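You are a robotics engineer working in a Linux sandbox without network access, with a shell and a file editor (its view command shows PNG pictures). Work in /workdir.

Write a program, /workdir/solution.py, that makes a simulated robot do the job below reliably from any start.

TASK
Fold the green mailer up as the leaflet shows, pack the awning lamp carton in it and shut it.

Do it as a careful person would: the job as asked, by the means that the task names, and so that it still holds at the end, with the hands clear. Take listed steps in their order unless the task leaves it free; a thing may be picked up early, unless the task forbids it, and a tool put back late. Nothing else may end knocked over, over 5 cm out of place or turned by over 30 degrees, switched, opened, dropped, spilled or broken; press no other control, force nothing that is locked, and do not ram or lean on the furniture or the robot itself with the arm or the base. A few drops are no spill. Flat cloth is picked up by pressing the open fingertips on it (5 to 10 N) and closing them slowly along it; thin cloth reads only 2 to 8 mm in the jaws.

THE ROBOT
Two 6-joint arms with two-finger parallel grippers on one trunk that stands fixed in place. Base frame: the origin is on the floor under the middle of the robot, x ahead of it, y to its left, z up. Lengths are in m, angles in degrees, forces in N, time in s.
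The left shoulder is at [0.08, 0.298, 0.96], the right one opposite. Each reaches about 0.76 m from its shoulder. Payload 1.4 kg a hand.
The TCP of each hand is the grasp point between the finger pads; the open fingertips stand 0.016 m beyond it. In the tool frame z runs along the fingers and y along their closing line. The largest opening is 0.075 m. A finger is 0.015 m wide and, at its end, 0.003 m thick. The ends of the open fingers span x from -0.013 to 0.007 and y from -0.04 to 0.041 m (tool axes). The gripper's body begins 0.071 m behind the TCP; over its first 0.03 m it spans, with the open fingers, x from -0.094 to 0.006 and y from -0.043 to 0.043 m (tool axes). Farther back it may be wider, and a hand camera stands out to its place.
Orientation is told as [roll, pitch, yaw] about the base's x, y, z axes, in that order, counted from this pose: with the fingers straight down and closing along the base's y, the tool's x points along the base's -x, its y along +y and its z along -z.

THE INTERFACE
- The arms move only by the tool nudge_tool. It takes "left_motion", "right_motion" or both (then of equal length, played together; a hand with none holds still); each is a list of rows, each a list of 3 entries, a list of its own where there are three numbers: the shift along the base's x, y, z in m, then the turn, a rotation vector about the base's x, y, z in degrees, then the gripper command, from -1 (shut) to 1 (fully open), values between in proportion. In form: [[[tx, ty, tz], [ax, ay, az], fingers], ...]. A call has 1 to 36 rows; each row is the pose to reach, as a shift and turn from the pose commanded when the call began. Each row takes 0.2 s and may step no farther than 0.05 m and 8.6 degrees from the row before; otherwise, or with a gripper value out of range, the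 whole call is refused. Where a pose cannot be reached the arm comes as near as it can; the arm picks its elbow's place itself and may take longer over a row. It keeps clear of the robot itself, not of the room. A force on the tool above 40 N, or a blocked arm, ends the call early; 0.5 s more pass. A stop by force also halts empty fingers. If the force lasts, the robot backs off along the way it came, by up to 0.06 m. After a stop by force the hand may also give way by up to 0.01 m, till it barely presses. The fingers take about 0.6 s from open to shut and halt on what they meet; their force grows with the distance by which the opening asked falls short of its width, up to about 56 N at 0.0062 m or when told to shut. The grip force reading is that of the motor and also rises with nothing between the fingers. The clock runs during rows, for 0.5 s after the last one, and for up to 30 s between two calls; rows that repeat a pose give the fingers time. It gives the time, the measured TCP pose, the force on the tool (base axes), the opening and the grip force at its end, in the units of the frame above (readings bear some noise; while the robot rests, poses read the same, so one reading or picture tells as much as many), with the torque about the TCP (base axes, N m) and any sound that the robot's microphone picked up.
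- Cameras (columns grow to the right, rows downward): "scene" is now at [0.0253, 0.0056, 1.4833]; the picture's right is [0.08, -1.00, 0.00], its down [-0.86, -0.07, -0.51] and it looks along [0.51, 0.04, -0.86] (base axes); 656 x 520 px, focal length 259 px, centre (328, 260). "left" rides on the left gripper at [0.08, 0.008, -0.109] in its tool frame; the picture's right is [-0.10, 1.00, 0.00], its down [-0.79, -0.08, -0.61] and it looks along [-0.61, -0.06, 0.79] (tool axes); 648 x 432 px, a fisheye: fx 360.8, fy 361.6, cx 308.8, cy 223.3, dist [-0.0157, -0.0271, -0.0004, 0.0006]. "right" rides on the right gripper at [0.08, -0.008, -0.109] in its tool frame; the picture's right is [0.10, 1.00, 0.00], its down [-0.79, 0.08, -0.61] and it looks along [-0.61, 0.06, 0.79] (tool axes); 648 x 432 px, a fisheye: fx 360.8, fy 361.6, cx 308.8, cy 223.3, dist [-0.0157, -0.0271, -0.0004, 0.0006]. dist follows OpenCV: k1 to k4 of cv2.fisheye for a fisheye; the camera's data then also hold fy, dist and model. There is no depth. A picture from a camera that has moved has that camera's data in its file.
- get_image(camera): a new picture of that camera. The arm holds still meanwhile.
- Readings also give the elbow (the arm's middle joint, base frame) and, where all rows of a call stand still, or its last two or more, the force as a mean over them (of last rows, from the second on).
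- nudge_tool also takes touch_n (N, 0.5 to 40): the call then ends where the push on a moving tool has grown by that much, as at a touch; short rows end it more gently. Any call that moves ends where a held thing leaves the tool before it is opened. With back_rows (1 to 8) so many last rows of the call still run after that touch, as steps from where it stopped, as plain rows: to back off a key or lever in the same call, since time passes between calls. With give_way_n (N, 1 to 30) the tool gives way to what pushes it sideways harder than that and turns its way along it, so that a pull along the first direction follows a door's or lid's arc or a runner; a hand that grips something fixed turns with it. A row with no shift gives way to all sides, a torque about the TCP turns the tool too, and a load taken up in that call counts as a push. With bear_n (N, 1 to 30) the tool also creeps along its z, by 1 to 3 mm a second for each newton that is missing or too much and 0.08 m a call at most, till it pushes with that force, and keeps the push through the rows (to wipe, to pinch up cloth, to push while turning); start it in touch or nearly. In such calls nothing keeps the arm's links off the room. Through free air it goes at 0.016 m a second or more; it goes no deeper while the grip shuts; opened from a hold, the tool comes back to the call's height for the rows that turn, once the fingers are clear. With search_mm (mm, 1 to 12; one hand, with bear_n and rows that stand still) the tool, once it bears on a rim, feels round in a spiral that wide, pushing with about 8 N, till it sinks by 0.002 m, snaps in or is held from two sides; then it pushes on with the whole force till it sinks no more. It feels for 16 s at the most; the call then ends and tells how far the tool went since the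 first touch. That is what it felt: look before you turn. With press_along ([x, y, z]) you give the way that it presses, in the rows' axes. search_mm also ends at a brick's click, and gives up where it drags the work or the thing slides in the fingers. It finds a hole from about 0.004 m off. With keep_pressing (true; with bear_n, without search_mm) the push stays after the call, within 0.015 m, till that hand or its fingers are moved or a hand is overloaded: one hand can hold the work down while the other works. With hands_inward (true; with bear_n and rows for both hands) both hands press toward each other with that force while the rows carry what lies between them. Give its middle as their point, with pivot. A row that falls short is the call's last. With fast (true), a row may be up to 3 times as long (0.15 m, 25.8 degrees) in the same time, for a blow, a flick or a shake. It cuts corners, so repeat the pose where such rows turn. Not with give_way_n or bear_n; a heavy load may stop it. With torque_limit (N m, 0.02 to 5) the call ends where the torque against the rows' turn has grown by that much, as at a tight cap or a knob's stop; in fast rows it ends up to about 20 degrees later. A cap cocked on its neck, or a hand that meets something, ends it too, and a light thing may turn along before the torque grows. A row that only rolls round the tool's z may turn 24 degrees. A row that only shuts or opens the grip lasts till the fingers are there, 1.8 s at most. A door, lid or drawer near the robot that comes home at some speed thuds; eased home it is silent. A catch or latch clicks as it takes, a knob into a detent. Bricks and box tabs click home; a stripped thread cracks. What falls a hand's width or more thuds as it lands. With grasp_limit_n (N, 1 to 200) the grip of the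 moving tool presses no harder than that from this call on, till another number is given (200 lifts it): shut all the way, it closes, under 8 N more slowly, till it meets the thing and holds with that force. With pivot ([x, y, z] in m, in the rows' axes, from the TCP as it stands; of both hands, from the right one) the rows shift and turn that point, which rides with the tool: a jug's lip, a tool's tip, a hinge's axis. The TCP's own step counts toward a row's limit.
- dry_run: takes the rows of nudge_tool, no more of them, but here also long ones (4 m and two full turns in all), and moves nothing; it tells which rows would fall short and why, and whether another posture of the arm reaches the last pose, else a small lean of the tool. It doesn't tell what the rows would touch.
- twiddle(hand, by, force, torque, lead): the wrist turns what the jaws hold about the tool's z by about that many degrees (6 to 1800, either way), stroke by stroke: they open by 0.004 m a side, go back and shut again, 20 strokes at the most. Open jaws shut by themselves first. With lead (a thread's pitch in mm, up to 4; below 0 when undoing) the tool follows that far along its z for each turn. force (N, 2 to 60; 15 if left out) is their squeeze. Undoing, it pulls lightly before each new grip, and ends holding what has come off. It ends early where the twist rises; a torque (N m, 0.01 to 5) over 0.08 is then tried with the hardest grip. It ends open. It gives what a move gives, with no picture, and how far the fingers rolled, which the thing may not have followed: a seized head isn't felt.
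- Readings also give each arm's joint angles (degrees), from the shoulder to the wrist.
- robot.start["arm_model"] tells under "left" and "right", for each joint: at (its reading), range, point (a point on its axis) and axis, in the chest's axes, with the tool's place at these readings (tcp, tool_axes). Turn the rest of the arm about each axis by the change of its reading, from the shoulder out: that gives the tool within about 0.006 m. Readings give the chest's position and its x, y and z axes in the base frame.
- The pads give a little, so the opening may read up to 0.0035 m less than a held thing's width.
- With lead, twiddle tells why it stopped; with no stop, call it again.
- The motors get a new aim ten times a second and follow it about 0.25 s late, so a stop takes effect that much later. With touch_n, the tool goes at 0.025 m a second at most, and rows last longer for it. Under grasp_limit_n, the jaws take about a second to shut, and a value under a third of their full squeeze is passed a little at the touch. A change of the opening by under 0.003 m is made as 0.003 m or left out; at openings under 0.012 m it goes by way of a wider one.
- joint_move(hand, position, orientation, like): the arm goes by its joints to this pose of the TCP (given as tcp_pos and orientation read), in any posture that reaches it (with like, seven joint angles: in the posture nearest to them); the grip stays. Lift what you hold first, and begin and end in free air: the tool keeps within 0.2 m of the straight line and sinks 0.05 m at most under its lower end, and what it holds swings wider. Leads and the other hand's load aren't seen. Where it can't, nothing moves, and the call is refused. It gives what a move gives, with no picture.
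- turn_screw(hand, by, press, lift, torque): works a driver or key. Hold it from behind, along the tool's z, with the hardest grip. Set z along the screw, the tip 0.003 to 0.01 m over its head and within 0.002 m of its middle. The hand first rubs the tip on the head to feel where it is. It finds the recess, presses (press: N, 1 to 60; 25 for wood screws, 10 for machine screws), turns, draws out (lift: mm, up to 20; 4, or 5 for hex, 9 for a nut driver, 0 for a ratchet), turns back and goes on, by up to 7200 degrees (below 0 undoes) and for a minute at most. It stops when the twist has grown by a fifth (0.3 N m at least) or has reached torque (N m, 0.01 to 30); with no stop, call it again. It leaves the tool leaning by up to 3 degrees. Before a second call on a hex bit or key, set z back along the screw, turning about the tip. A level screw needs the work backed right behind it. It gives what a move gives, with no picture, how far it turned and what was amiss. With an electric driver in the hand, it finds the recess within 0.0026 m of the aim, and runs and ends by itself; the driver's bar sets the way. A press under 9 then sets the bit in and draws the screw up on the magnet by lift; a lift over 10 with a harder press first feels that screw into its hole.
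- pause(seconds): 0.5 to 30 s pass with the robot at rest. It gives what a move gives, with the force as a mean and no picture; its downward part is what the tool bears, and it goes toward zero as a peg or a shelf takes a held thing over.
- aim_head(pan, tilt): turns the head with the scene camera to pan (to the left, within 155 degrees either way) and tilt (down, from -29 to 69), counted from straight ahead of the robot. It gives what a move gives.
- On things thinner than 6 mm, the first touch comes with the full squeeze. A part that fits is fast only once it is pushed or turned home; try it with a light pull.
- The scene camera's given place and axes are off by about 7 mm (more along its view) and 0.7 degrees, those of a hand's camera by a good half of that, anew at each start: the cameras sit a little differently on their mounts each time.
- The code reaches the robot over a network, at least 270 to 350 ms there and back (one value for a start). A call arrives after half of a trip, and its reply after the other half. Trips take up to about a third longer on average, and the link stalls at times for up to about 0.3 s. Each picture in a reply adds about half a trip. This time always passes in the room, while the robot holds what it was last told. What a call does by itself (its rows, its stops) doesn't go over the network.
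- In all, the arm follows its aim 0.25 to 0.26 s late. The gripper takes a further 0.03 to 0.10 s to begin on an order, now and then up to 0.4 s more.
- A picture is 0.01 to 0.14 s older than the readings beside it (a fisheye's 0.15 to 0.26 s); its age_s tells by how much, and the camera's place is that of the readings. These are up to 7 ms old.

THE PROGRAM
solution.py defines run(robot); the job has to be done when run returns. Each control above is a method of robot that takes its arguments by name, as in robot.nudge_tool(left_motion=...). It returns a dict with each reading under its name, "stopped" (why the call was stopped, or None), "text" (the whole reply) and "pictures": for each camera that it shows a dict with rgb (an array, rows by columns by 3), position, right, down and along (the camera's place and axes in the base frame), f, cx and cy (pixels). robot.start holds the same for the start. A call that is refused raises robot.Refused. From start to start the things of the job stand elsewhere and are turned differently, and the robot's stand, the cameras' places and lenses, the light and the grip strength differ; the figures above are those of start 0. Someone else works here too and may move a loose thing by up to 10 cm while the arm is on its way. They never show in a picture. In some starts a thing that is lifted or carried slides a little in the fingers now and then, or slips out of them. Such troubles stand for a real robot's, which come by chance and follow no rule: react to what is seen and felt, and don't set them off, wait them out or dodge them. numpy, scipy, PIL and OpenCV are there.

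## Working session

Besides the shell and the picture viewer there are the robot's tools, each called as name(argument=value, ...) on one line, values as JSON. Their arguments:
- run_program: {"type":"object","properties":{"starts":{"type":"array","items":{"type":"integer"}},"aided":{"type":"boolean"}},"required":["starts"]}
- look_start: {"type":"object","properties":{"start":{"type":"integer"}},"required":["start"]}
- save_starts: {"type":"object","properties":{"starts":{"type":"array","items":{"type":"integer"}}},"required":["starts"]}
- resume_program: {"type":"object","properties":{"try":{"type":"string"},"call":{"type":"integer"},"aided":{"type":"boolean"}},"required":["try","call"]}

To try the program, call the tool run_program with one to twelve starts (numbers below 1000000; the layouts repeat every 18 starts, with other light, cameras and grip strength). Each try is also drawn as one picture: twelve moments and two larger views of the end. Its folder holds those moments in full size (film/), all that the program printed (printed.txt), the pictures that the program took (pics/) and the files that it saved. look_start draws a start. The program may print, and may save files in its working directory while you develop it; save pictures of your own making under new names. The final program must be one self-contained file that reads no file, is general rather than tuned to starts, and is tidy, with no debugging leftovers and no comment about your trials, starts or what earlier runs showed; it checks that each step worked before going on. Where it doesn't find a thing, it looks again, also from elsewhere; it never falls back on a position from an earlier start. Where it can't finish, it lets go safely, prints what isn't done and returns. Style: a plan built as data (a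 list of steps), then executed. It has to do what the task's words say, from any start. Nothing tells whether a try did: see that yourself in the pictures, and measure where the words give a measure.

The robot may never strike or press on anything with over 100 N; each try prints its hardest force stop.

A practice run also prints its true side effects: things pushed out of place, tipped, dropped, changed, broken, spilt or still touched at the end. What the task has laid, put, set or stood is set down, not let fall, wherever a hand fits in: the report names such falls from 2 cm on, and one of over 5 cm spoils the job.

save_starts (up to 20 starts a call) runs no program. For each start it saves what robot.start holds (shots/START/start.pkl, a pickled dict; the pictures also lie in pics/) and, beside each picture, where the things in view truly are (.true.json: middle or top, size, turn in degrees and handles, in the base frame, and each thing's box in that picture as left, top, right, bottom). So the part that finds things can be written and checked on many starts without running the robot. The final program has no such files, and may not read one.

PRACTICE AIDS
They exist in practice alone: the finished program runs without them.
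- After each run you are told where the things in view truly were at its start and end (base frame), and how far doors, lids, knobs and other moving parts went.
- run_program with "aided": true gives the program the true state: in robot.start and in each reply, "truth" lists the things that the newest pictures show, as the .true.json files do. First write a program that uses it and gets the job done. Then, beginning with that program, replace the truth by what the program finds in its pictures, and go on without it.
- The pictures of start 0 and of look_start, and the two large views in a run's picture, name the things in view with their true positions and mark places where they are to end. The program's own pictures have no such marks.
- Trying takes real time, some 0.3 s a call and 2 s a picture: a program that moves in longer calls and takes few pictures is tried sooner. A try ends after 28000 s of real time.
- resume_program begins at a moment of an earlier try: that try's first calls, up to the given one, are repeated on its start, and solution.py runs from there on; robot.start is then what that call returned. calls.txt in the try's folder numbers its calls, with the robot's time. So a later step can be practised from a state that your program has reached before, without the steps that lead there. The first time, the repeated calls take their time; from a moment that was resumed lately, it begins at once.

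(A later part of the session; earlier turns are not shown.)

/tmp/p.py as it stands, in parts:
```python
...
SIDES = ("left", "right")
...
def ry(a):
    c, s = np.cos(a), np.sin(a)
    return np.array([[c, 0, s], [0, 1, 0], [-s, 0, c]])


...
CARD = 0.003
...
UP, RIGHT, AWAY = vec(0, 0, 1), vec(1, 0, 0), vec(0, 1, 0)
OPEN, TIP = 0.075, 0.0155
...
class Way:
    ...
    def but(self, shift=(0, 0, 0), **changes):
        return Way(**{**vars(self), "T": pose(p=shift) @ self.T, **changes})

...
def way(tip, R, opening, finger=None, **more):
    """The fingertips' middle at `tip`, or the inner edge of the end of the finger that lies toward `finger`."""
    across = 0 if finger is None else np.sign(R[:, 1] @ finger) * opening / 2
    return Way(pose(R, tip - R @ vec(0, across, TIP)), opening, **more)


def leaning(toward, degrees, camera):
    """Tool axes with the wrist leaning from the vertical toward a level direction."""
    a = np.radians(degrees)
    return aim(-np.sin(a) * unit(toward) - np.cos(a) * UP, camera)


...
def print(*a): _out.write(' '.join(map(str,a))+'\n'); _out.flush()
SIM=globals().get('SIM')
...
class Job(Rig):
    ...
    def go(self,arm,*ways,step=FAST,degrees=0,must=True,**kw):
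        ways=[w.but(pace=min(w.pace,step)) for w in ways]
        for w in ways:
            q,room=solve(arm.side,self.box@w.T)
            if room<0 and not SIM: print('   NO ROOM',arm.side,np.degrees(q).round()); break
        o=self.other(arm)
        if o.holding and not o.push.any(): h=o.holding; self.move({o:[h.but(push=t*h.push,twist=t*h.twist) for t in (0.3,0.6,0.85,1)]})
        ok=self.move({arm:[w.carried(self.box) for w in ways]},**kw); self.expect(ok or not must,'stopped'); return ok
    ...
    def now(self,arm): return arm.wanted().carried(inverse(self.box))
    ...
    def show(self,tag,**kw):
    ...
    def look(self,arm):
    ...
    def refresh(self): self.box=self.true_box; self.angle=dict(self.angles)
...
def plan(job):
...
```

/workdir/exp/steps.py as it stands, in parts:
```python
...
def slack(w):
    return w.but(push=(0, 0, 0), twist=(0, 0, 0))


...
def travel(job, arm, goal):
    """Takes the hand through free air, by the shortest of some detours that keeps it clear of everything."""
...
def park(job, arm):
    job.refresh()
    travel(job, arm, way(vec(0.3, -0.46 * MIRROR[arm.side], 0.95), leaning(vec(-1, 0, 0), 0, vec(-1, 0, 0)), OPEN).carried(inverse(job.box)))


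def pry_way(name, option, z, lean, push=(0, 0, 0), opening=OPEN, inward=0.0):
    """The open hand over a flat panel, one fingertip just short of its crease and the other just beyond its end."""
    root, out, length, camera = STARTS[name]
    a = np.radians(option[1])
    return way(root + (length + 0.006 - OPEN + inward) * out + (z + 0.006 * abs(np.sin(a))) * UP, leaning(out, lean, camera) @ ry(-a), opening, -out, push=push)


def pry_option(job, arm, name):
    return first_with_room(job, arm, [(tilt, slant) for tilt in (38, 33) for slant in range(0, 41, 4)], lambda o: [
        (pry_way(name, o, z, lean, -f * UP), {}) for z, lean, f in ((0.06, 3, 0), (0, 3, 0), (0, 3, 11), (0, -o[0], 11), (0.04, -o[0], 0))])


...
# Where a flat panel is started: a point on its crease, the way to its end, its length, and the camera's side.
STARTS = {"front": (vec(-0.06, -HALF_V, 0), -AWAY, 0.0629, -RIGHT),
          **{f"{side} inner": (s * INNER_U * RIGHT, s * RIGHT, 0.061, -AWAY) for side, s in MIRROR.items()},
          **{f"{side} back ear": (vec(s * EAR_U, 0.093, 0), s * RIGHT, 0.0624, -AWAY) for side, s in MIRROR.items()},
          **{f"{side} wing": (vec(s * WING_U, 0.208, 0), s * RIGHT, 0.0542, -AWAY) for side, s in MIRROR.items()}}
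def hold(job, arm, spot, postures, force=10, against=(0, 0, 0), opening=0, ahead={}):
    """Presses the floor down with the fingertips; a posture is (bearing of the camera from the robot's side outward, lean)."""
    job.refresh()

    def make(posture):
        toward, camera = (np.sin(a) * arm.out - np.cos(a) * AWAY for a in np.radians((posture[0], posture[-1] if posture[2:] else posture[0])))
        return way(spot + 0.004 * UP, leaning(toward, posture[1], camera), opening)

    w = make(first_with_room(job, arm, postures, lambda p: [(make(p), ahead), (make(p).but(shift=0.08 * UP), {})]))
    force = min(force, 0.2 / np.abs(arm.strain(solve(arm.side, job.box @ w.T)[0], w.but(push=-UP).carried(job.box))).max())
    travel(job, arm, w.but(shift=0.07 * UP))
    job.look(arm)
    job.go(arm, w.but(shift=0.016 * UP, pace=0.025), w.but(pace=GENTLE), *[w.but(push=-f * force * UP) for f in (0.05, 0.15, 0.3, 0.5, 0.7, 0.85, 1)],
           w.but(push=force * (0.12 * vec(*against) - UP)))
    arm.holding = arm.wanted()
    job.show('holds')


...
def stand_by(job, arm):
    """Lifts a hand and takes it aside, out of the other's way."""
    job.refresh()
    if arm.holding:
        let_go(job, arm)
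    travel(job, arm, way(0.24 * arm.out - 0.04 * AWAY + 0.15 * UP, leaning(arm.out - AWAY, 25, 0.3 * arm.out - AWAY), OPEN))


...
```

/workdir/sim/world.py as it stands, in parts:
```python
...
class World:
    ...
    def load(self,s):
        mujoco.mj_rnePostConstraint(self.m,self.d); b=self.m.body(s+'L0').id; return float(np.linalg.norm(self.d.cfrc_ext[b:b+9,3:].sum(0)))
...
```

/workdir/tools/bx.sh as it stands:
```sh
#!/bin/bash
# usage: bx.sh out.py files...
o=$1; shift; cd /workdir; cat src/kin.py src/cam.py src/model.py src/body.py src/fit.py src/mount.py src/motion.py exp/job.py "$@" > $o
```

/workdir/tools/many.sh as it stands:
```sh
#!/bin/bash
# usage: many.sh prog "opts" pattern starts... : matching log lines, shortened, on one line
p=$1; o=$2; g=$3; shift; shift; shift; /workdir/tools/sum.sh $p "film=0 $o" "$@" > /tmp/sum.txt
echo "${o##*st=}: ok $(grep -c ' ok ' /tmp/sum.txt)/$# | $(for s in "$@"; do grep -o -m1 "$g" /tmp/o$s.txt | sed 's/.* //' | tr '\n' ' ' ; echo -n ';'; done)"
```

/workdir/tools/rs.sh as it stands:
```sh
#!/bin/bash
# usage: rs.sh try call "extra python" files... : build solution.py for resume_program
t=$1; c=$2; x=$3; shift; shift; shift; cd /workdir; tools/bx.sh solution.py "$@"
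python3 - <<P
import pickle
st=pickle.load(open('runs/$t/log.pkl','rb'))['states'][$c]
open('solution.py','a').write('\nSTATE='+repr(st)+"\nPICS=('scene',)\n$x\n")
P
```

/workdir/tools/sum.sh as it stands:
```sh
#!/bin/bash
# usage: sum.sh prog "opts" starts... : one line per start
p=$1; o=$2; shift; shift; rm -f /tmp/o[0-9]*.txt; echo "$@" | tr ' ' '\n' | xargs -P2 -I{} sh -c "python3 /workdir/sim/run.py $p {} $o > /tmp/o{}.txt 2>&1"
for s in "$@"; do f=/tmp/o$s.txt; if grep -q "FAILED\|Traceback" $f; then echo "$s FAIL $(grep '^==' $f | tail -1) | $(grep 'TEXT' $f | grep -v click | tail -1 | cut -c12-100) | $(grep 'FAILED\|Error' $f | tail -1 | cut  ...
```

run_program(starts=[25,31,22,0], aided=true)

```text
start 25: the program ran to its end; ended at 324 s after 153 calls; force stops 1, the hardest at 40 N; side effects: spare mailer is still touched; picture: runs/027_start25/film.png
truly, at the start (base frame, m): green mailer middle [0.347, 0.2, 0.741], turned -88.0 degrees; awning lamp carton middle [0.774, -0.127, 0.756], turned -43.0 degrees; green mailer inside top [0.351, 0.2, 0.743], turned -88.0 degrees; green mailer front wall middle [0.249, 0.196, 0.741], turned to 0.0 degrees (shut 90.0, open 0.0); green mailer left outer wall middle [0.341, 0.34, 0.741], turned to 0.0 degrees (shut 90.0, open 0.0); green mailer left front ear middle [0.245, 0.33, 0.741], turned to -0.0 degrees (shut 90.0, open 0.0); green mailer back wall middle [0.445, 0.204, 0.741], turned to -0.0 degrees (shut 90.0, open 0.0); green mailer left wall top middle [0.34, 0.375, 0.741], turned to 0.0 degrees (shut 90.0, open 0.0); green mailer left back ear middle [0.438, 0.339, 0.741], turned to 0.0 degrees (shut 90.0, open 0.0); green mailer left inner wall middle [0.338, 0.409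, 0.741], turned to 0.0 degrees (shut 90.0, open 0.0); green mailer right outer wall middle [0.353, 0.06, 0.741], turned to 0.0 degrees (shut 90.0, open 0.0); green mailer right front ear middle [0.256, 0.061, 0.741], turned to -0.0 degrees (shut 90.0, open 0.0); green mailer right back ear middle [0.449, 0.069, 0.741], turned to 0.0 degrees (shut 90.0, open 0.0); green mailer right wall top middle [0.355, 0.025, 0.741], turned to 0.0 degrees (shut 90.0, open 0.0); green mailer lid middle [0.541, 0.208, 0.741], turned to -0.0 degrees (shut 90.0, open 0.0); green mailer left lid wing middle [0.538, 0.329, 0.741], turned to 0.0 degrees (shut 90.0, open 0.0)
truly, at the end (base frame, m): green mailer middle [0.413, 0.164, 0.741], turned -89.0 degrees; awning lamp carton middle [0.774, -0.127, 0.756], turned -43.0 degrees; green mailer inside top [0.417, 0.164, 0.743], turned -89.0 degrees; green mailer right back ear middle [0.486, 0.061, 0.784], turned to 92.3 degrees (shut 90.0, open 0.0); green mailer right outer wall middle [0.415, 0.024, 0.742], turned to 0.5 degrees (shut 90.0, open 0.0); green mailer back wall middle [0.504, 0.165, 0.762], turned to 39.2 degrees (shut 90.0, open 0.0); green mailer front wall middle [0.315, 0.163, 0.741], turned to 0.0 degrees (shut 90.0, open 0.0); green mailer left front ear middle [0.314, 0.297, 0.742], turned to 0.0 degrees (shut 90.0, open 0.0); green mailer right wall top middle [0.416, -0.011, 0.742], turned to -0.1 degrees (shut 90.0, open 0.0); green mailer right front ear middle [0.318, 0.028, 0.742], turned to 0.5 degrees (shut 90.0, open 0.0); green mailer left outer wall middle [0.411, 0.304, 0.742], turned to 0.2 degrees (shut 90.0, open 0.0); green mailer right inner wall middle [0.416, -0.044, 0.749], turned to 11.5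 degrees (shut 90.0, open 0.0); green mailer left wall top middle [0.411, 0.339, 0.742], turned to 1.1 degrees (shut 90.0, open 0.0); green mailer left back ear middle [0.483, 0.269, 0.784], turned to 91.0 degrees (shut 90.0, open 0.0); green mailer lid middle [0.579, 0.166, 0.822], turned to -0.6 degrees (shut 90.0, open 0.0); green mailer right lid wing middle [0.582, 0.046, 0.823], turned to 0.3 degrees (shut 90.0, open 0.0)
truly, parts that move: green mailer front wall turns from 90 (shut) to 0 (open) degrees: 0 at the start, 0 to 0.5 on the way, 0 at the end; green mailer left outer wall turns from 90 (shut) to 0 (open) degrees: 0 at the start, 0 to 0.5 on the way, 0.2 at the end; green mailer left front ear turns from 90 (shut) to 0 (open) degrees: -0 at the start, -0 to 0.3 on the way, 0 at the end; green mailer back wall turns from 90 (shut) to 0 (open) degrees: -0 at the start, -0 to 84.7 on the way, 39.2 at the end; green mailer left wall top turns from 90 (shut) to 0 (open) degrees: 0 at the start, -0.2 to 10.7 on the way, 1.1 at the end; green mailer left back ear turns from 90 (shut) to 0 (open) degrees: 0 at the start, 0 to 171.6 on the way, 91 at the end; green mailer left inner wall turns from 90 (shut) to 0 (open) degrees: 0 at the start, 0 to 33.3 on the way, 15.5 at the end; green mailer right outer wall turns from 90 (shut) to 0 (open) degrees: 0 at the start, 0 to 0.7 on the way, 0.5 at the end

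start 31: the program ran to its end; ended at 285 s after 136 calls; force stops 0; side effects: spare mailer is still touched; picture: runs/027_start31/film.png
truly, at the start (base frame, m): green mailer middle [0.307, 0.184, 0.741], turned -85.0 degrees; awning lamp carton middle [0.704, -0.133, 0.756], turned 59.0 degrees; green mailer inside top [0.311, 0.184, 0.743], turned -85.0 degrees; green mailer left back ear middle [0.392, 0.326, 0.741], turned to 0.0 degrees (shut 90.0, open 0.0); green mailer left outer wall middle [0.295, 0.323, 0.741], turned to 0.0 degrees (shut 90.0, open 0.0); green mailer left wall top middle [0.292, 0.358, 0.741], turned to 0.0 degrees (shut 90.0, open 0.0); green mailer back wall middle [0.405, 0.192, 0.741], turned to -0.0 degrees (shut 90.0, open 0.0); green mailer left inner wall middle [0.289, 0.392, 0.741], turned to 0.0 degrees (shut 90.0, open 0.0); green mailer left lid wing middle [0.492, 0.321, 0.741], turned to 0.0 degrees (shut 90.0, open 0.0); green mailer left front ear middle [0.199, 0.31, 0.741], turned to -0.0 degrees (shut 90.0, open 0.0); green mailer lid middle [0.501, 0.201, 0.741], turned to -0.0 degrees (shut 90.0, open 0.0); green mailer front wall middle [0.21, 0.175, 0.741], turned to 0.0 degrees (shut 90.0, open 0.0); green mailer right back ear middle [0.415, 0.058, 0.741], turned to 0.0 degrees (shut 90.0, open 0.0); green mailer right outer wall middle [0.319, 0.044, 0.741], turned to 0.0 degrees (shut 90.0, open 0.0); green mailer tuck flap middle [0.593, 0.209, 0.741], turned to -0.0 degrees (shut 90.0, open 0.0); green mailer right lid wing middle [0.513, 0.081, 0.741], turned to 0.0 degrees (shut 90.0, open 0.0)
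truly, at the end (base frame, m): green mailer middle [0.413, 0.161, 0.741], turned -89.0 degrees; awning lamp carton middle [0.704, -0.133, 0.756], turned 59.0 degrees; green mailer inside top [0.417, 0.161, 0.743], turned -89.0 degrees; green mailer right back ear middle [0.482, 0.057, 0.784], turned to 90.1 degrees (shut 90.0, open 0.0); green mailer right outer wall middle [0.416, 0.021, 0.742], turned to 0.5 degrees (shut 90.0, open 0.0); green mailer back wall middle [0.502, 0.162, 0.764], turned to 44.7 degrees (shut 90.0, open 0.0); green mailer front wall middle [0.316, 0.159, 0.742], turned to 0.3 degrees (shut 90.0, open 0.0); green mailer right wall top middle [0.417, -0.014, 0.742], turned to -0.0 degrees (shut 90.0, open 0.0); green mailer right front ear middle [0.319, 0.024, 0.742], turned to 0.4 degrees (shut 90.0, open 0.0); green mailer right inner wall middle [0.417, -0.048, 0.748], turned to 11.0 degrees (shut 90.0, open 0.0); green mailer left inner wall middle [0.41, 0.368, 0.752], turned to 16.1 degrees (shut 90.0, open 0.0); green mailer lid middle [0.571, 0.164, 0.831], turned to -0.2 degrees (shut 90.0, open 0.0); green mailer left wall top middle [0.41, 0.335, 0.742], turned to 1.2 degrees (shut 90.0, open 0.0); green mailer left back ear middle [0.479, 0.277, 0.783], turned to 71.0 degrees (shut 90.0, open 0.0); green mailer right lid wing middle [0.574, 0.043, 0.833], turned to 0.2 degrees (shut 90.0, open 0.0); green mailer left outer wall middle [0.411, 0.301, 0.742], turned to 0.5 degrees (shut 90.0, open 0.0)
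truly, parts that move: green mailer left back ear turns from 90 (shut) to 0 (open) degrees: 0 at the start, 0 to 170.1 on the way, 71 at the end; green mailer left outer wall turns from 90 (shut) to 0 (open) degrees: 0 at the start, 0 to 0.5 on the way, 0.5 at the end; green mailer left wall top turns from 90 (shut) to 0 (open) degrees: 0 at the start, -0.4 to 10.6 on the way, 1.2 at the end; green mailer back wall turns from 90 (shut) to 0 (open) degrees: -0 at the start, -0 to 92 on the way, 44.7 at the end; green mailer left inner wall turns from 90 (shut) to 0 (open) degrees: 0 at the start, 0 to 33.7 on the way, 16.1 at the end; green mailer left lid wing turns from 90 (shut) to 0 (open) degrees: 0 at the start, 0 to 0.2 on the way, 0.1 at the end; green mailer left front ear turns from 90 (shut) to 0 (open) degrees: -0 at the start, -0 to 0.4 on the way, 0.4 at the end; green mailer lid turns from 90 (shut) to 0 (open) degrees: -0 at the start, -0.2 to 0.1 on the way, -0.2 at the end

start 22: the program ran to its end; ended at 314 s after 145 calls; force stops 1, the hardest at 40 N; side effects: spare mailer is still touched; spare mailer front is still touched; picture: runs/027_start22/film.png
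truly, at the start (base frame, m): green mailer middle [0.422, 0.079, 0.741], turned -110.0 degrees; awning lamp carton middle [0.738, -0.245, 0.756], turned -81.0 degrees; green mailer inside top [0.426, 0.078, 0.743], turned -110.0 degrees; green mailer front wall middle [0.33, 0.112, 0.741], turned to 0.0 degrees (shut 90.0, open 0.0); green mailer left front ear middle [0.376, 0.239, 0.741], turned to -0.0 degrees (shut 90.0, open 0.0); green mailer right front ear middle [0.286, -0.016, 0.741], turned to -0.0 degrees (shut 90.0, open 0.0); green mailer left outer wall middle [0.469, 0.211, 0.741], turned to 0.0 degrees (shut 90.0, open 0.0); green mailer left wall top middle [0.481, 0.244, 0.741], turned to 0.0 degrees (shut 90.0, open 0.0); green mailer right outer wall middle [0.376, -0.053, 0.741], turned to 0.0 degrees (shut 90.0, open 0.0); green mailer left inner wall middle [0.492, 0.276, 0.741], turned to 0.0 degrees (shut 90.0, open 0.0); green mailer back wall middle [0.515, 0.046, 0.741], turned to -0.0 degrees (shut 90.0, open 0.0); green mailer right wall top middle [0.364, -0.086, 0.741], turned to 0.0 degrees (shut 90.0, open 0.0); green mailer left back ear middle [0.559, 0.174, 0.741], turned to 0.0 degrees (shut 90.0, open 0.0); green mailer right inner wall middle [0.352, -0.118, 0.741], turned to 0.0 degrees (shut 90.0, open 0.0); green mailer right back ear middle [0.468, -0.08, 0.741], turned to 0.0 degrees (shut 90.0, open 0.0); green mailer lid middle [0.606, 0.014, 0.741], turned to -0.0 degrees (shut 90.0, open 0.0)
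truly, at the end (base frame, m): green mailer middle [0.406, 0.168, 0.741], turned -88.0 degrees; awning lamp carton middle [0.738, -0.245, 0.756], turned -81.0 degrees; green mailer inside top [0.41, 0.169, 0.743], turned -88.0 degrees; green mailer left front ear middle [0.306, 0.3, 0.743], turned to 0.6 degrees (shut 90.0, open 0.0); green mailer front wall middle [0.308, 0.166, 0.742], turned to 1.6 degrees (shut 90.0, open 0.0); green mailer right back ear middle [0.484, 0.066, 0.783], turned to 90.7 degrees (shut 90.0, open 0.0); green mailer right outer wall middle [0.41, 0.028, 0.742], turned to 0.7 degrees (shut 90.0, open 0.0); green mailer back wall middle [0.499, 0.171, 0.76], turned to 34.6 degrees (shut 90.0, open 0.0); green mailer right wall top middle [0.411, -0.006, 0.742], turned to -0.2 degrees (shut 90.0, open 0.0); green mailer left outer wall middle [0.402, 0.308, 0.742], turned to 0.3 degrees (shut 90.0, open 0.0); green mailer right front ear middle [0.313, 0.031, 0.743], turned to 0.7 degrees (shut 90.0, open 0.0); green mailer left wall top middle [0.401, 0.343, 0.742], turned to 2.3 degrees (shut 90.0, open 0.0); green mailer right inner wall middle [0.412, -0.04, 0.749], turned to 11.2 degrees (shut 90.0, open 0.0); green mailer left inner wall middle [0.4, 0.376, 0.751], turned to 13.7 degrees (shut 90.0, open 0.0); green mailer left back ear middle [0.477, 0.275, 0.783], turned to 91.2 degrees (shut 90.0, open 0.0); green mailer lid middle [0.578, 0.173, 0.814], turned to -0.8 degrees (shut 90.0, open 0.0)
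truly, parts that move: green mailer front wall turns from 90 (shut) to 0 (open) degrees: 0 at the start, 0 to 1.6 on the way, 1.6 at the end; green mailer left front ear turns from 90 (shut) to 0 (open) degrees: -0 at the start, -0 to 0.6 on the way, 0.6 at the end; green mailer right front ear turns from 90 (shut) to 0 (open) degrees: -0 at the start, -0 to 0.7 on the way, 0.7 at the end; green mailer left outer wall turns from 90 (shut) to 0 (open) degrees: 0 at the start, 0 to 0.6 on the way, 0.3 at the end; green mailer left wall top turns from 90 (shut) to 0 (open) degrees: 0 at the start, -0.1 to 11.8 on the way, 2.3 at the end; green mailer right outer wall turns from 90 (shut) to 0 (open) degrees: 0 at the start, 0 to 0.7 on the way, 0.7 at the end; green mailer left inner wall turns from 90 (shut) to 0 (open) degrees: 0 at the start, 0 to 31.7 on the way, 13.7 at the end; green mailer back wall turns from 90 (shut) to 0 (open) degrees: -0 at the start, -0 to 76.1 on the way, 34.6 at the end

start 0: the program ran to its end; ended at 321 s after 149 calls; force stops 0; side effects: spare mailer is still touched; picture: runs/027_start0/film.png
truly, at the start (base frame, m): green mailer middle [0.394, 0.272, 0.741], turned -82.0 degrees; awning lamp carton middle [0.582, -0.269, 0.756], turned -59.0 degrees; green mailer inside top [0.398, 0.273, 0.743], turned -82.0 degrees; green mailer front wall middle [0.297, 0.259, 0.741], turned to 0.0 degrees (shut 90.0, open 0.0); green mailer left front ear middle [0.279, 0.393, 0.741], turned to -0.0 degrees (shut 90.0, open 0.0); green mailer right front ear middle [0.316, 0.125, 0.741], turned to -0.0 degrees (shut 90.0, open 0.0); green mailer left outer wall middle [0.374, 0.411, 0.741], turned to 0.0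 degrees (shut 90.0, open 0.0); green mailer left wall top middle [0.37, 0.445, 0.741], turned to 0.0 degrees (shut 90.0, open 0.0); green mailer right outer wall middle [0.413, 0.134, 0.741], turned to 0.0 degrees (shut 90.0, open 0.0); green mailer back wall middle [0.491, 0.286, 0.741], turned to -0.0 degrees (shut 90.0, open 0.0); green mailer left inner wall middle [0.365, 0.479, 0.741], turned to 0.0 degrees (shut 90.0, open 0.0); green mailer right wall top middle [0.418, 0.099, 0.741], turned to 0.0 degrees (shut 90.0, open 0.0); green mailer left back ear middle [0.471, 0.419, 0.741], turned to 0.0 degrees (shut 90.0, open 0.0); green mailer right inner wall middle [0.422, 0.065, 0.741], turned to 0.0 degrees (shut 90.0, open 0.0); drill bit middle [0.515, -0.16, 0.743], turned -7.0 degrees; green mailer right back ear middle [0.508, 0.152, 0.741], turned to 0.0 degrees (shut 90.0, open 0.0)
truly, at the end (base frame, m): green mailer middle [0.408, 0.163, 0.741], turned -90.0 degrees; awning lamp carton middle [0.582, -0.269, 0.756], turned -59.0 degrees; green mailer inside top [0.412, 0.163, 0.743], turned -90.0 degrees; green mailer right outer wall middle [0.409, 0.023, 0.742], turned to 0.3 degrees (shut 90.0, open 0.0); green mailer right back ear middle [0.483, 0.058, 0.783], turned to 90.1 degrees (shut 90.0, open 0.0); green mailer back wall middle [0.5, 0.163, 0.76], turned to 34.9 degrees (shut 90.0, open 0.0); green mailer front wall middle [0.31, 0.162, 0.742], turned to 0.5 degrees (shut 90.0, open 0.0); green mailer right wall top middle [0.409, -0.012, 0.742], turned to -0.3 degrees (shut 90.0, open 0.0); green mailer right front ear middle [0.312, 0.027, 0.742], turned to 0.1 degrees (shut 90.0, open 0.0); green mailer right inner wall middle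 [0.409, -0.045, 0.75], turned to 14.5 degrees (shut 90.0, open 0.0); green mailer left inner wall middle [0.406, 0.369, 0.756], turned to 16.2 degrees (shut 90.0, open 0.0); green mailer left back ear middle [0.481, 0.27, 0.783], turned to 87.3 degrees (shut 90.0, open 0.0); green mailer lid middle [0.579, 0.164, 0.815], turned to -0.1 degrees (shut 90.0, open 0.0); green mailer right lid wing middle [0.582, 0.044, 0.815], turned to 0.1 degrees (shut 90.0, open 0.0); green mailer left wall top middle [0.406, 0.338, 0.743], turned to 8.2 degrees (shut 90.0, open 0.0); green mailer left outer wall middle [0.407, 0.303, 0.742], turned to 0.5 degrees (shut 90.0, open 0.0)
truly, parts that move: green mailer front wall turns from 90 (shut) to 0 (open) degrees: 0 at the start, 0 to 0.6 on the way, 0.5 at the end; green mailer left front ear turns from 90 (shut) to 0 (open) degrees: -0 at the start, -0 to 0.1 on the way, -0 at the end; green mailer right front ear turns from 90 (shut) to 0 (open) degrees: -0 at the start, -0 to 0.2 on the way, 0.1 at the end; green mailer left outer wall turns from 90 (shut) to 0 (open) degrees: 0 at the start, -1.4 to 0.5 on the way, 0.5 at the end; green mailer left wall top turns from 90 (shut) to 0 (open) degrees: 0 at the start, 0 to 22.5 on the way, 8.2 at the end; green mailer right outer wall turns from 90 (shut) to 0 (open) degrees: 0 at the start, 0 to 0.3 on the way, 0.3 at the end; green mailer back wall turns from 90 (shut) to 0 (open) degrees: -0 at the start, -0 to 75.1 on the way, 34.9 at the end; green mailer left inner wall turns from 90 (shut) to 0 (open) degrees: 0 at the start, 0 to 35 on the way, 16.2 at the end
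```

```bash
cd /workdir; for s in 25 22 31 0; do echo "#### $s"; sed -n '/^== 19 /,$p' runs/027_start$s/log.txt | cut -c1-210 | head -34; done; grep -c . runs/027_start25/log.txt; grep -h "pried\|tilted" runs/027_start*/log.txt | cut -c1-120 | head -5
```

```text
#### 25
== 19 hold right 
   option 2 of 12 0.022
   look right 217 0.63 [ 0.9  0.3  0.3 -0.3  3.5 -1.5] moved [-1.1 -1.5  1.7]
[124] holds 272s @414,163,-90 l[-240,-40,149]w75 r[55,6,-3]w0 
== 20 pry left front
   option 6 of 22 0.019
   look left 137 0.55 [-1.2  1.5 -1.3  0.4 -2.   4.4] moved [-3.1  4.7 -2.2]
   look left 123 0.54 [-1.3  1.5 -1.6  0.6 -2.1  4.2] moved [0.3 1.1 0.6]
[129] landed 282s @414,163,-90 l[-62,-100,4]w75 r[55,6,-3]w0 
[130] narrowed 284s @414,163,-90 l[-63,-97,4]w59 r[55,7,-3]w0 
   press -11.0 (38, 24) 0
[131] tilted 288s @414,163,-90 l[-63,-66,7]w23 r[55,7,-3]w0 
[133] pried 291s @414,163,-90 l[-60,-99,78]w75 r[55,7,-3]w0 
   option 6 of 22 0.019
   look left 129 0.52 [-1.3  1.5 -1.4  0.9 -2.   4.3] moved [-0.1 -2.7 -0.8]
   look left 136 0.52 [-1.4  1.5 -1.6  0.9 -2.   4.3] moved [0.6 1.4 0.7]
[138] landed 299s @414,163,-90 l[-63,-101,3]w75 r[55,7,-3]w0 
[139] narrowed 301s @414,164,-90 l[-62,-97,3]w60 r[56,7,-3]w0 
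   press -11.0 (38, 24) 1
[140] tilted 304s @415,164,-90 l[-62,-77,9]w29 r[56,6,-3]w0 
[142] pried 307s @415,164,-90 l[-59,-101,78]w75 r[56,6,-3]w0 
   option 5 of 22 0.013
   look left 132 0.52 [-1.1  1.7 -1.5  0.6 -2.1  4.6] moved [-1.6  0.9 -1.1]
   look left 124 0.51 [-1.2  1.6 -1.8  1.  -2.1  4.5] moved [0.5 0.3 1.2]
[147] landed 315s @415,164,-90 l[-61,-101,3]w75 r[56,6,-3]w0 
[148] narrowed 317s @415,164,-90 l[-62,-97,3]w59 r[56,6,-3]w0 
   TEXT 149 stopped in row 10 (right hand): the force on the tool passed its limit at 40 N (the readings are from after the stop); the commanded pose is now the measured one
   press -11.0 (38, 20) 0
[149] tilted 320s @414,164,-90 l[-61,-92,10]w46 r[50,12,7]w0 
[152] pried 323s @413,164,-89 l[-60,-92,78]w75 r[56,8,-6]w0 
[153] FAILED pry 323s @413,164,-89 l[-60,-92,78]w75 r[56,8,-6]w0 
real 1015
#### 22
== 19 hold right 
   option 2 of 12 0.023
   look right 231 0.65 [ 0.6 -1.6  3.8 -4.   1.9  0.9] moved [-2.1  0.8  1.2]
[138] holds 301s @410,167,-90 l[-239,-43,148]w75 r[56,6,-3]w0 
== 20 pry left front
   option 6 of 22 0.015
   look left 98 0.74 [ 2.   2.1 -2.9  3.4  2.  -5.1] moved [-3.7 -2.6 -4.2]
   look left 104 0.74 [ 2.2  1.8 -2.6  4.1  2.2 -4.8] moved [-0.7 -3.1  0.6]
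[143] landed 312s @410,167,-90 l[-60,-103,2]w75 r[55,6,-3]w0 
   TEXT 144 stopped in row 2 (right hand): the force on the tool passed its limit at 40 N (the readings are from after the stop); the commanded pose is now the measured one
[145] FAILED stopped 313s @406,168,-88 l[-63,-99,5]w59 r[50,13,8]w0 back=35
real 958
#### 31
== 19 hold right 
   option 2 of 12 0.021
   look right 209 0.54 [-1.3  1.4 -1.1  2.5  0.3  1. ] moved [-4.1 -0.7  2.3]
   TEXT 135 stopped in row 16 (right hand): the arm was blocked (hand on something outside); the commanded pose is now the measured one
[136] FAILED stopped 284s @413,161,-89 l[-237,-42,150]w75 r[47,9,7]w0 
real 879
#### 0
== 19 hold right 
   option 2 of 12 0.022
   look right 230 0.77 [-0.   1.1 -1.3  2.2  2.5 -0. ] moved [-1.  -2.6  1.8]
   TEXT 148 stopped in row 16 (right hand): the arm was blocked (hand on something outside); the commanded pose is now the measured one
[149] FAILED stopped 320s @408,163,-90 l[-240,-40,148]w75 r[48,12,6]w0 
real 974
132
[7] tilted 18s @394,272,-82 l[-202,-2,25]w62 LT=22 LI=20
[9] pried 20s @394,272,-82 l[-213,-1,74]w75 LT=5 LI=4
[16] tilted 32s @393,274,-82 l[-202,0,24]w58 LT=15 LI=33
[18] pried 35s @394,273,-82 l[-211,0,75]w75 LT=5 LI=11
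[34] tilted 64s @399,162,-89 l[-132,99,26]w54 LBE=41
```

```bash
cd /workdir; cat > tools/st.py <<'P'
"""usage: st.py run from to : per call, joints' strain and force readings"""
import sys,pickle,numpy as np
for f in ['kin']: exec(open(f'/workdir/src/{f}.py').read())
D=pickle.load(open(f'/workdir/runs/{sys.argv[1]}/log.pkl','rb')); np.set_printoptions(precision=1,suppress=True)
for e in D['log']:
    r=e['r']; c=e['call']
    if int(sys.argv[2])<=c<=int(sys.argv[3]) and 'left_opening' in r:
        st=pickle.loads(D['states'][c]); o=f'{c} '
        for s in (sys.argv[4:] or SIDES):
            a=st[s]; o+=f"{s[0]} dq{np.degrees(a['aim']-a['joints']).round().astype(int)} F{np.array(r[s+'_wrist_force'])} want{-a['push']} w{r[s+'_opening']*1e3:.0f} g{r[s+'_gripper_force']:.0f} "
        print(o,(r['stopped'] or '')[:40])
P
python3 tools/st.py 027_start25 121 149; python3 tools/st.py 027_start22 137 144; python3 tools/st.py 027_start25 45 60 right;  python3 tools/st.py 027_start31 45 60 right
```

```text
121 l dq[ 0 -1  1 -1 -1 -1] F[2.6 2.8 0.5] want[-0. -0. -0.] w75 g0 r dq[ 0  1 -2 -1  0 -1] F[-5.1 -6.2  0.8] want[-0. -0. -0.] w0 g39  
123 l dq[ 0 -1  1 -1 -1 -1] F[2.2 2.5 0.4] want[-0. -0. -0.] w75 g0 r dq[ 0  9  5 10  1  0] F[-3.5 -2.6 26.3] want[-0.  -0.  19.9] w0 g39  
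125 l dq[ 0  0  1 -2 -1  1] F[0.1 1.  2.4] want[-0. -0. -0.] w75 g0 r dq[ 0  9  5 10  1  0] F[-3.1 -2.  26.3] want[-0.  -0.  19.9] w0 g39  
127 l dq[ 0  0  1 -2  1  0] F[0.7 0.4 2.4] want[-0. -0. -0.] w75 g0 r dq[ 0  9  5 10  0 -1] F[-2.4 -2.4 25.6] want[-0.  -0.  19.9] w0 g39  
129 l dq[ 0  3  2 -1 -1  0] F[ 2.7  1.9 17.7] want[-0. -0. 11.] w75 g0 r dq[ 0  9  5 11  1 -1] F[-2.5 -2.5 26.1] want[-0.  -0.  19.9] w0 g39  
130 l dq[ 0  3 -1 -4 -1  1] F[-9.1  1.9 15.2] want[-3. -0. 11.] w59 g4 r dq[ 0  9  5 11  1  0] F[-2.4 -3.6 25. ] want[-0.  -0.  19.9] w0 g39  
131 l dq[ 0  2 -1 -4  0  1] F[-5.9 -0.7  3.9] want[-4.4 -0.  11. ] w23 g0 r dq[ 0  9  5 11  1  0] F[-4.  -2.4 25.9] want[-0.  -0.  19.9] w0 g39  
132 l dq[ 0 -1  1 -1 -1 -1] F[ 3.9  0.3 -0.2] want[-0. -0. -0.] w75 g0 r dq[ 0  9  5 11  1  0] F[-4.2 -3.6 27. ] want[-0.  -0.  19.9] w0 g39  
134 l dq[ 0  1  1 -1 -1 -1] F[0.4 1.1 2.4] want[-0. -0. -0.] w75 g0 r dq[ 0  9  5 11  1  0] F[-3.1 -3.1 25.7] want[-0.  -0.  19.9] w0 g39  
136 l dq[ 0  0  1 -2 -1 -1] F[0.7 0.  1.6] want[-0. -0. -0.] w75 g0 r dq[ 0  9  5 11  1  0] F[-3.9 -3.  26.3] want[-0.  -0.  19.9] w0 g39  
138 l dq[ 0  3  2  0 -2 -1] F[-0.4  1.8 17.8] want[-0. -0. 11.] w75 g0 r dq[ 0  9  5 11  1  0] F[-3.2 -2.3 25.1] want[-0.  -0.  19.9] w0 g39  
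139 l dq[ 0  3 -1 -4 -3  1] F[-9.   0.  17.3] want[-3. -0. 11.] w60 g8 r dq[ 0  9  5 11  1  0] F[-3.  -2.8 24.9] want[-0.  -0.  19.9] w0 g39  
140 l dq[ 1  1 -2 -6  0  2] F[-6.8 -0.6  4.1] want[-4.4 -0.  11. ] w29 g0 r dq[ 0  9  5 11  1  0] F[-4.  -4.4 25. ] want[-0.  -0.  19.9] w0 g39  
141 l dq[ 0 -1  1 -2 -1 -1] F[ 3.9  0.8 -0.7] want[-0. -0. -0.] w75 g0 r dq[ 0  9  5 11  1  0] F[-4.5 -4.  25.9] want[-0.  -0.  19.9] w0 g38  
143 l dq[ 0  1  1 -2 -1 -1] F[ 1.  -0.1  2.4] want[-0. -0. -0.] w75 g0 r dq[ 0  9  4 11  1  0] F[-3.6 -3.  26.3] want[-0.  -0.  19.9] w0 g38  
145 l dq[ 0  1  1 -2  0  0] F[ 1.6 -1.1  2.1] want[-0. -0. -0.] w75 g0 r dq[ 0  9  4 11  1  0] F[-3.6 -1.6 25.5] want[-0.  -0.  19.9] w0 g39  
147 l dq[ 0  3  2 -1 -1  0] F[ 1.4  0.8 17.8] want[-0. -0. 11.] w75 g0 r dq[ 0  9  4 11  1  0] F[-2.5 -2.8 25.2] want[-0.  -0.  19.9] w0 g39  
148 l dq[ 0  3 -1 -4 -2  1] F[-7.9  0.  15.8] want[-3. -0. 11.] w59 g6 r dq[ 0  9  4 11  1  0] F[-3.6 -2.9 25.4] want[-0.  -0.  19.9] w0 g39  
149 l dq[0 0 0 0 0 0] F[ 2.7 -0.3  2.5] want[-0. -0. -0.] w46 g0 r dq[0 0 0 0 0 0] F[-0.4 -0.2  0.7] want[-0. -0. -0.] w0 g0  stopped in row 10 (right hand): the forc
137 l dq[ 0  0  0 -1 -1 -1] F[2.9 2.1 0.3] want[-0. -0. -0.] w75 g0 r dq[0 9 5 9 0 0] F[-3.9 -3.6 25.7] want[-0.  -0.  19.9] w0 g36  
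139 l dq[ 0  0  1 -2 -1  1] F[-0.2  1.6  1.8] want[-0. -0. -0.] w75 g0 r dq[ 0  9  5 10  0 -1] F[-3.9 -4.5 26. ] want[-0.  -0.  19.9] w0 g36  
141 l dq[ 0  1  0 -1  1  0] F[1.6 1.4 2.4] want[-0. -0. -0.] w75 g0 r dq[ 0  9  5 10  0 -1] F[-4.1 -3.7 25.6] want[-0.  -0.  19.9] w0 g36  
143 l dq[ 0  3  2  1 -1 -1] F[-1.3  0.6 19.9] want[-0. -0. 11.] w75 g0 r dq[ 0  9  5 10  0 -1] F[-3.6 -4.1 25. ] want[-0.  -0.  19.9] w0 g36  
144 l dq[0 0 0 0 0 0] F[-2.7 -0.2  3. ] want[-0. -0. -0.] w59 g7 r dq[0 0 0 0 0 0] F[-0.4 -1.1  3.5] want[-0. -0. -0.] w0 g2  stopped in row 2 (right hand): the force
45 r dq[ 0  1 -1  0  0 -1] F[-0.7  0.3  0.8] want[-0. -0. -0.] w75 g0  
47 r dq[ 0  1 -1  0  0 -1] F[-1.1 -0.1  0.1] want[-0. -0. -0.] w75 g0  
48 r dq[ 0  1 -1  0  0 -1] F[0.4 0.7 0.5] want[-0. -0. -0.] w0 g39  
49 r dq[ 0  2 -2  2 -1 -1] F[-7.  -8.2 -1. ] want[-0. -0. -0.] w0 g39  
51 r dq[0 6 4 2 1 0] F[-0.6 -0.2 16.5] want[-0. -0. 14.] w0 g39  
53 r dq[0 7 4 2 1 0] F[-0.8 -0.3 17.4] want[-0. -0. 14.] w0 g39  
54 r dq[0 7 4 2 2 0] F[-0.4 -0.1 16.2] want[-0. -0. 14.] w0 g39  
56 r dq[0 7 4 2 2 0] F[ 0.6 -1.  17.2] want[-0. -0. 14.] w0 g39  
58 r dq[0 7 4 2 2 0] F[-0.7 -1.1 16.7] want[-0. -0. 14.] w0 g39  
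59 r dq[0 7 4 2 2 0] F[-0.9 -1.2 17.8] want[-0. -0. 14.] w0 g39  
60 r dq[0 7 4 2 2 0] F[-0.2 -0.6 17.2] want[-0. -0. 14.] w0 g39  
45 r dq[ 0  0  0  0 -1  0] F[-1.5  2.  -0.3] want[-0. -0. -0.] w75 g0  
46 r dq[ 0  0  0  0 -1  0] F[-0.7  0.7  0. ] want[-0. -0. -0.] w75 g0  
48 r dq[ 0  0  0 -1 -1  0] F[-2.2  1.1 -0.6] want[-0. -0. -0.] w75 g0  
50 r dq[ 0  0  0 -1 -1  0] F[-1.7  1.  -0.5] want[-0. -0. -0.] w75 g0  
52 r dq[ 0  0  0 -1 -1  0] F[-1.3  0.4 -1. ] want[-0. -0. -0.] w75 g0  
53 r dq[ 0  0  0  0 -1  0] F[-0.5  1.3  0.2] want[-0. -0. -0.] w75 g0  
54 r dq[ 0  0  0  0 -1  0] F[ 0.1  0.7 -0.7] want[-0. -0. -0.] w75 g0  
55 r dq[ 0  0  0  0 -1  0] F[-1.5  0.8  0. ] want[-0. -0. -0.] w75 g0  
57 r dq[ 0  0  0  0 -1  0] F[-1.6  1.1  0.4] want[-0. -0. -0.] w75 g0  
58 r dq[ 0  0  0  0 -1  0] F[ 0.3  1.  -0.2] want[-0. -0. -0.] w0 g41  
59 r dq[ 0  1 -1  1 -1 -1] F[-5.3 -7.6 -0.8] want[-0. -0. -0.] w0 g40  
```

```bash
cd /workdir; ls runs/027_start25/pics | tail -22 | tr '\n' ' '; grep -v look runs/027_start25/log.txt | sed -n 1,75p | cut -c1-150 | grep -v "stage"
```

```text
151_scene.json 151_scene.png 153_left.json 153_left.png 155_left.json 155_left.png 161_scene.json 161_scene.png 163_left.json 163_left.png 165_left.json 165_left.png 171_scene.json 171_scene.png 173_left.json 173_left.png 175_left.json 175_left.png 181_scene.json 181_scene.png 182_scene.json 182_scene.png == 0 park right 
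== 1 pry left left inner
[6] landed 11s @347,200,-88 l[-208,0,1]w75 
[7] narrowed 12s @347,200,-88 l[-209,1,3]w59 LI=3
   press -11.0 (38, 0) 0
[8] tilted 16s @347,200,-88 l[-198,-1,19]w58 LT=8 LI=32
[10] pried 18s @347,199,-87 l[-213,0,75]w75 LT=-0 LI=10
== 2 drag left left inner
[15] pinched 29s @352,173,-86 l[-220,-1,36]w2 LT=10 LI=31
[17] dragged 30s @352,176,-89 l[-219,0,36]w2 
[19] let go 33s @352,169,-89 l[-265,1,57]w50 LT=1 LI=14
== 3 pry left left back ear
[24] landed 42s @352,169,-89 l[-135,93,0]w75 
[25] narrowed 44s @352,169,-89 l[-135,93,1]w61 
   press -11.0 (38, 0) 0
[26] tilted 47s @352,169,-89 l[-125,91,19]w57 LBE=40
[28] pried 50s @352,170,-89 l[-138,92,70]w75 LBE=15
== 4 pry left right back ear
[33] landed 59s @352,170,-89 l[137,94,0]w75 
[34] narrowed 61s @354,168,-89 l[135,94,2]w61 
   press -11.0 (38, 0) 0
[35] tilted 64s @354,168,-89 l[125,95,22]w57 RBE=40
[37] pried 66s @354,169,-89 l[142,94,81]w75 RBE=15
== 5 pry left right inner
[42] landed 74s @354,169,-89 l[211,-3,-1]w75 
[43] narrowed 76s @353,166,-89 l[208,0,1]w60 RI=3
   press -11.0 (38, 0) 0
[44] tilted 80s @353,166,-89 l[198,2,21]w59 RT=6 RI=34
[46] pried 82s @353,168,-89 l[215,2,81]w75 RT=-0 RI=12
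== 6 stand_by left 
== 7 hold right 
[52] holds 97s @353,168,-89 l[-241,-41,149]w75 r[31,48,2]w0 
== 8 sweep left left back ear
[57] started 106s @353,168,-89 l[-156,90,18]w0 r[31,48,2]w0 LBE=33
      to 65 short 3.2 model 1.0 gain 1.0 missing 0.7 dq [-1. -2.  0. -0.  2. -1.] [5.5, 4.5, -1.7]
      to 100 short -1.7 model 1.3 gain 1.1 missing -0.5 dq [-1. -2.  0. -0.  2. -1.] [5.8, 3.5, -1.8]
      to 135 short -6.1 model 1.7 gain 1.01 missing -2.7 dq [-1. -0.  0. -0.  2. -1.] [3.5, 1.8, 0.2]
      to 170 short -1.2 model 2.0 gain 0.8 missing -0.4 dq [-1.  1.  1. -1.  1. -1.] [0.2, 0.8, 2.7]
[62] swept 114s @353,167,-89 l[-67,91,10]w0 r[30,48,2]w0 
[64] left 118s @353,168,-89 l[-141,92,127]w0 r[31,48,2]w0 LBE=92
== 9 stand_by right 
   option 1 of 6 0.071
== 10 hold left 
[70] holds 135s @353,167,-89 l[-23,49,2]w0 r[241,-39,147]w75 
== 11 sweep right right back ear
[75] started 144s @353,167,-89 l[-22,49,2]w0 r[159,92,11]w0 RBE=18
      to 65 short 4.5 model 1.0 gain 1.0 missing 0.8 dq [ 1. -0. -1.  0. -0.  1.] [-3.3, -2.7, -0.5]
      to 100 short 1.0 model 1.3 gain 1.11 missing 0.3 dq [ 1.  2. -2.  0.  0.  1.] [-8.1, -5.3, 1.6]
      to 135 short -0.1 model 1.7 gain 1.17 missing -0.0 dq [ 1.  2. -1. -1.  1.  0.] [-6.7, -4.8, 2.0]
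      to 170 short 0.3 model 2.0 gain 1.16 missing 0.1 dq [ 0.  2. -1. -0.  2.  0.] [-7.9, -4.9, 3.9]
[80] swept 152s @353,167,-89 l[-22,49,2]w0 r[64,91,12]w0 
[82] left 155s @353,167,-89 l[-22,49,2]w0 r[142,93,126]w0 RBE=93
== 12 stand_by left 
== 13 hold right 
[88] holds 171s @353,167,-89 l[-239,-43,148]w75 r[52,-34,1]w0 
== 14 raise_back left 
   option 114 of 162 0.024
   stroke (60, 90, 8)
[93] pinched 180s @353,167,-89 l[-106,97,35]w2 r[52,-34,1]w0 
[95] stands 185s @353,167,-89 l[-107,56,50]w2 r[52,-34,1]w0 back=61
[98] let go 190s @355,167,-90 l[-105,63,121]w30 r[52,-34,1]w0 back=24
== 15 raise_back left 
   option 30 of 162 0.017
   stroke (84, 90, 32)
[102] pinched 198s @355,167,-90 l[-108,77,42]w2 r[52,-34,1]w0 
[104] stands 203s @355,167,-90 l[-107,37,36]w2 r[52,-34,1]w0 back=85
[108] let go 239s @358,167,-92 l[-105,48,123]w30 r[52,-34,1]w0 back=42
```

```bash
cd /workdir
sed -i 's/force = min(force, 0.2 \/ np.abs/force = min(force, 0.15 \/ np.abs/' exp/steps.py
cat > exp/z2.py <<'P'
def lift(job, arm, name, S=7.5, P=11, push=3.8, width=0.058, first=7, see=False, rate=1):
    job.refresh()
    root, out, length, camera = STARTS[name]
    tilt, slant = pry_option(job, arm, name)
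    a = np.radians(slant)
    def R(lean): return leaning(out, lean, camera) @ ry(-a)
    def outer(beyond, z, lean, opening, f=(0, 0, 0)):
        return way(root + (length + beyond) * out + (z + 0.006 * abs(np.sin(a))) * UP, R(lean), opening, out, push=f)
    def inner(lean, f):
        return way(root + (length - width) * out + (CARD + 0.0025 * np.sin(np.radians(max(0, -lean))) + 0.006 * abs(np.sin(a))) * UP, R(lean), width, -out, push=f).but(opening=0)
    wide = width + 0.012
    travel(job, arm, outer(0.008, 0.05, first, wide))
    job.look(arm)
    job.go(arm, outer(0.008, 0.02, first, wide), step=0.02)
    job.look(arm)
    job.go(arm, outer(0.008, 0.006, first, wide), *[outer(0.008, 0, first, wide, -f * UP) for f in (0, 1, 2.5)], step=0.0035)
    job.show('landed')
    job.go(arm, *[outer(0, 0, first, width, -2.5 * UP - f * out) for f in (1.5, 3, 4, 4)], grip=200)
    job.show('narrowed')
    if see: keep = arm.offset; job.look(arm); job.show('narrowed'); arm.offset = keep
    job.go(arm, *[outer(0, 0, first + t * (2.5 - first), width, -(2.5 + t * (P - 2.5)) * UP - (4 + t * (push - 4)) * out) for t in (0.3, 0.6, 0.85, 1, 1)])
    job.show('narrowed')
    if see: keep = arm.offset; job.look(arm); job.show('narrowed'); arm.offset = keep
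    leans = [2.5, 2.5, 1.5, 0, -1.5, *np.linspace(-4, -tilt, 10)]
    job.go(arm, *[inner(l, -P * UP - push * out) for l in leans], grip=S, must=False)
    print('   lift', S, P, push, width, first, tilt, slant)
    job.show('tilted')
    here = job.now(arm).but(opening=OPEN)
    here = here.but(shift=(OPEN - arm.opening + 0.004) / 2 * np.sign(here.T[:3, 1] @ out) * here.T[:3, 1])
    job.go(arm, here.but(push=0.5 * here.push), slack(here).but(shift=0.005 * UP), slack(here).but(shift=0.04 * UP), pry_way(name, (tilt, slant), 0.07, -10), grip=200)
    job.show('pried')
    job.refresh()
    return job.angle[name] > 8
def main(job):
    L, R = job.arms['left'], job.arms['right']
    if SIM: park(job, L); park(job, R)
    for kw in TRY:
        print('==', kw)
        if lift(job, L, 'front', see=not SIM, **kw): break
    else: return
    if SIM: return
    P = plan(job)
    stand_by(job, L)
    for k in [19, *range(21, 31)]:
        f, *args = P[k]; print('==', k, f.__name__, args[0].side); f(job, *args)
TRY = [dict(), dict(S=6, push=2.5), dict(S=9, push=5, P=12, width=0.054)]
P
sed -i 's/vec(-0.06, -HALF_V, 0)/vec(-0.035, -HALF_V, 0)/' exp/steps.py
tools/bx.sh /tmp/p.py exp/steps.py exp/m6.py exp/z2.py
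tools/many.sh /tmp/p.py "mu_f=0.5 k=1 place=[.41,.17,-90] st=f" "tilted.*front=[0-9]*" 0 3 4 7 9 12 13 17 2>&1 | head -3; cat /tmp/o7.txt | head; grep -c "^==" /tmp/o[0-9]*.txt | tr '\n' ' '; grep -B3 "^== 19" runs/027_start25/log.txt; sed -n 116,122p runs/027_start25/calls.txt | cut -c1-100
```

```text
f: ok 8/8 | front=38 ;front=37 ;front=40 ;front=39 ;front=39 ;front=33 ;front=39 ;front=38 ;
== {}
[7] landed 15s @410,170,-90 tilt(1, 1) l[-34,-103,5]w70 back=39 LBE=90 LI=20 RBE=91 RI=16
[8] narrowed 17s @410,170,-90 tilt(1, 1) l[-34,-107,4]w58 
[9] narrowed 19s @411,170,-90 l[-35,-104,2]w58 
   lift 7.5 11 3.8 0.058 7 38 0
[10] tilted 22s @411,170,-90 l[-35,-94,25]w54 front=39 back=42
[11] pried 25s @414,170,-90 l[-34,-100,77]w75 front=13

sim 25 real 2 {'k': 1, 'mu_f': 0.5, 'mu_c': 0.48, 'sett': 0.58}
/tmp/o0.txt:1 /tmp/o12.txt:2 /tmp/o13.txt:1 /tmp/o17.txt:1 /tmp/o3.txt:1 /tmp/o4.txt:1 /tmp/o7.txt:1 /tmp/o9.txt:1 [118] let go 258s @414,163,-90 l[-272,7,57]w50 LT=1 LI=16
== 18 stand_by left 
   travel spare 0.0 [np.float64(-0.004), np.float64(0.097)]
== 19 hold right 
116 256.4 s get_image
117 258.5 s nudge_tool
118 258.8 s get_image
119 261.9 s nudge_tool
120 263.6 s nudge_tool
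121 267.8 s nudge_tool
122 268.1 s get_image
```

```bash
cd /workdir; tools/rs.sh 027_start25 119 "" exp/steps.py exp/m6.py exp/z2.py
```

```text
(no output)
```

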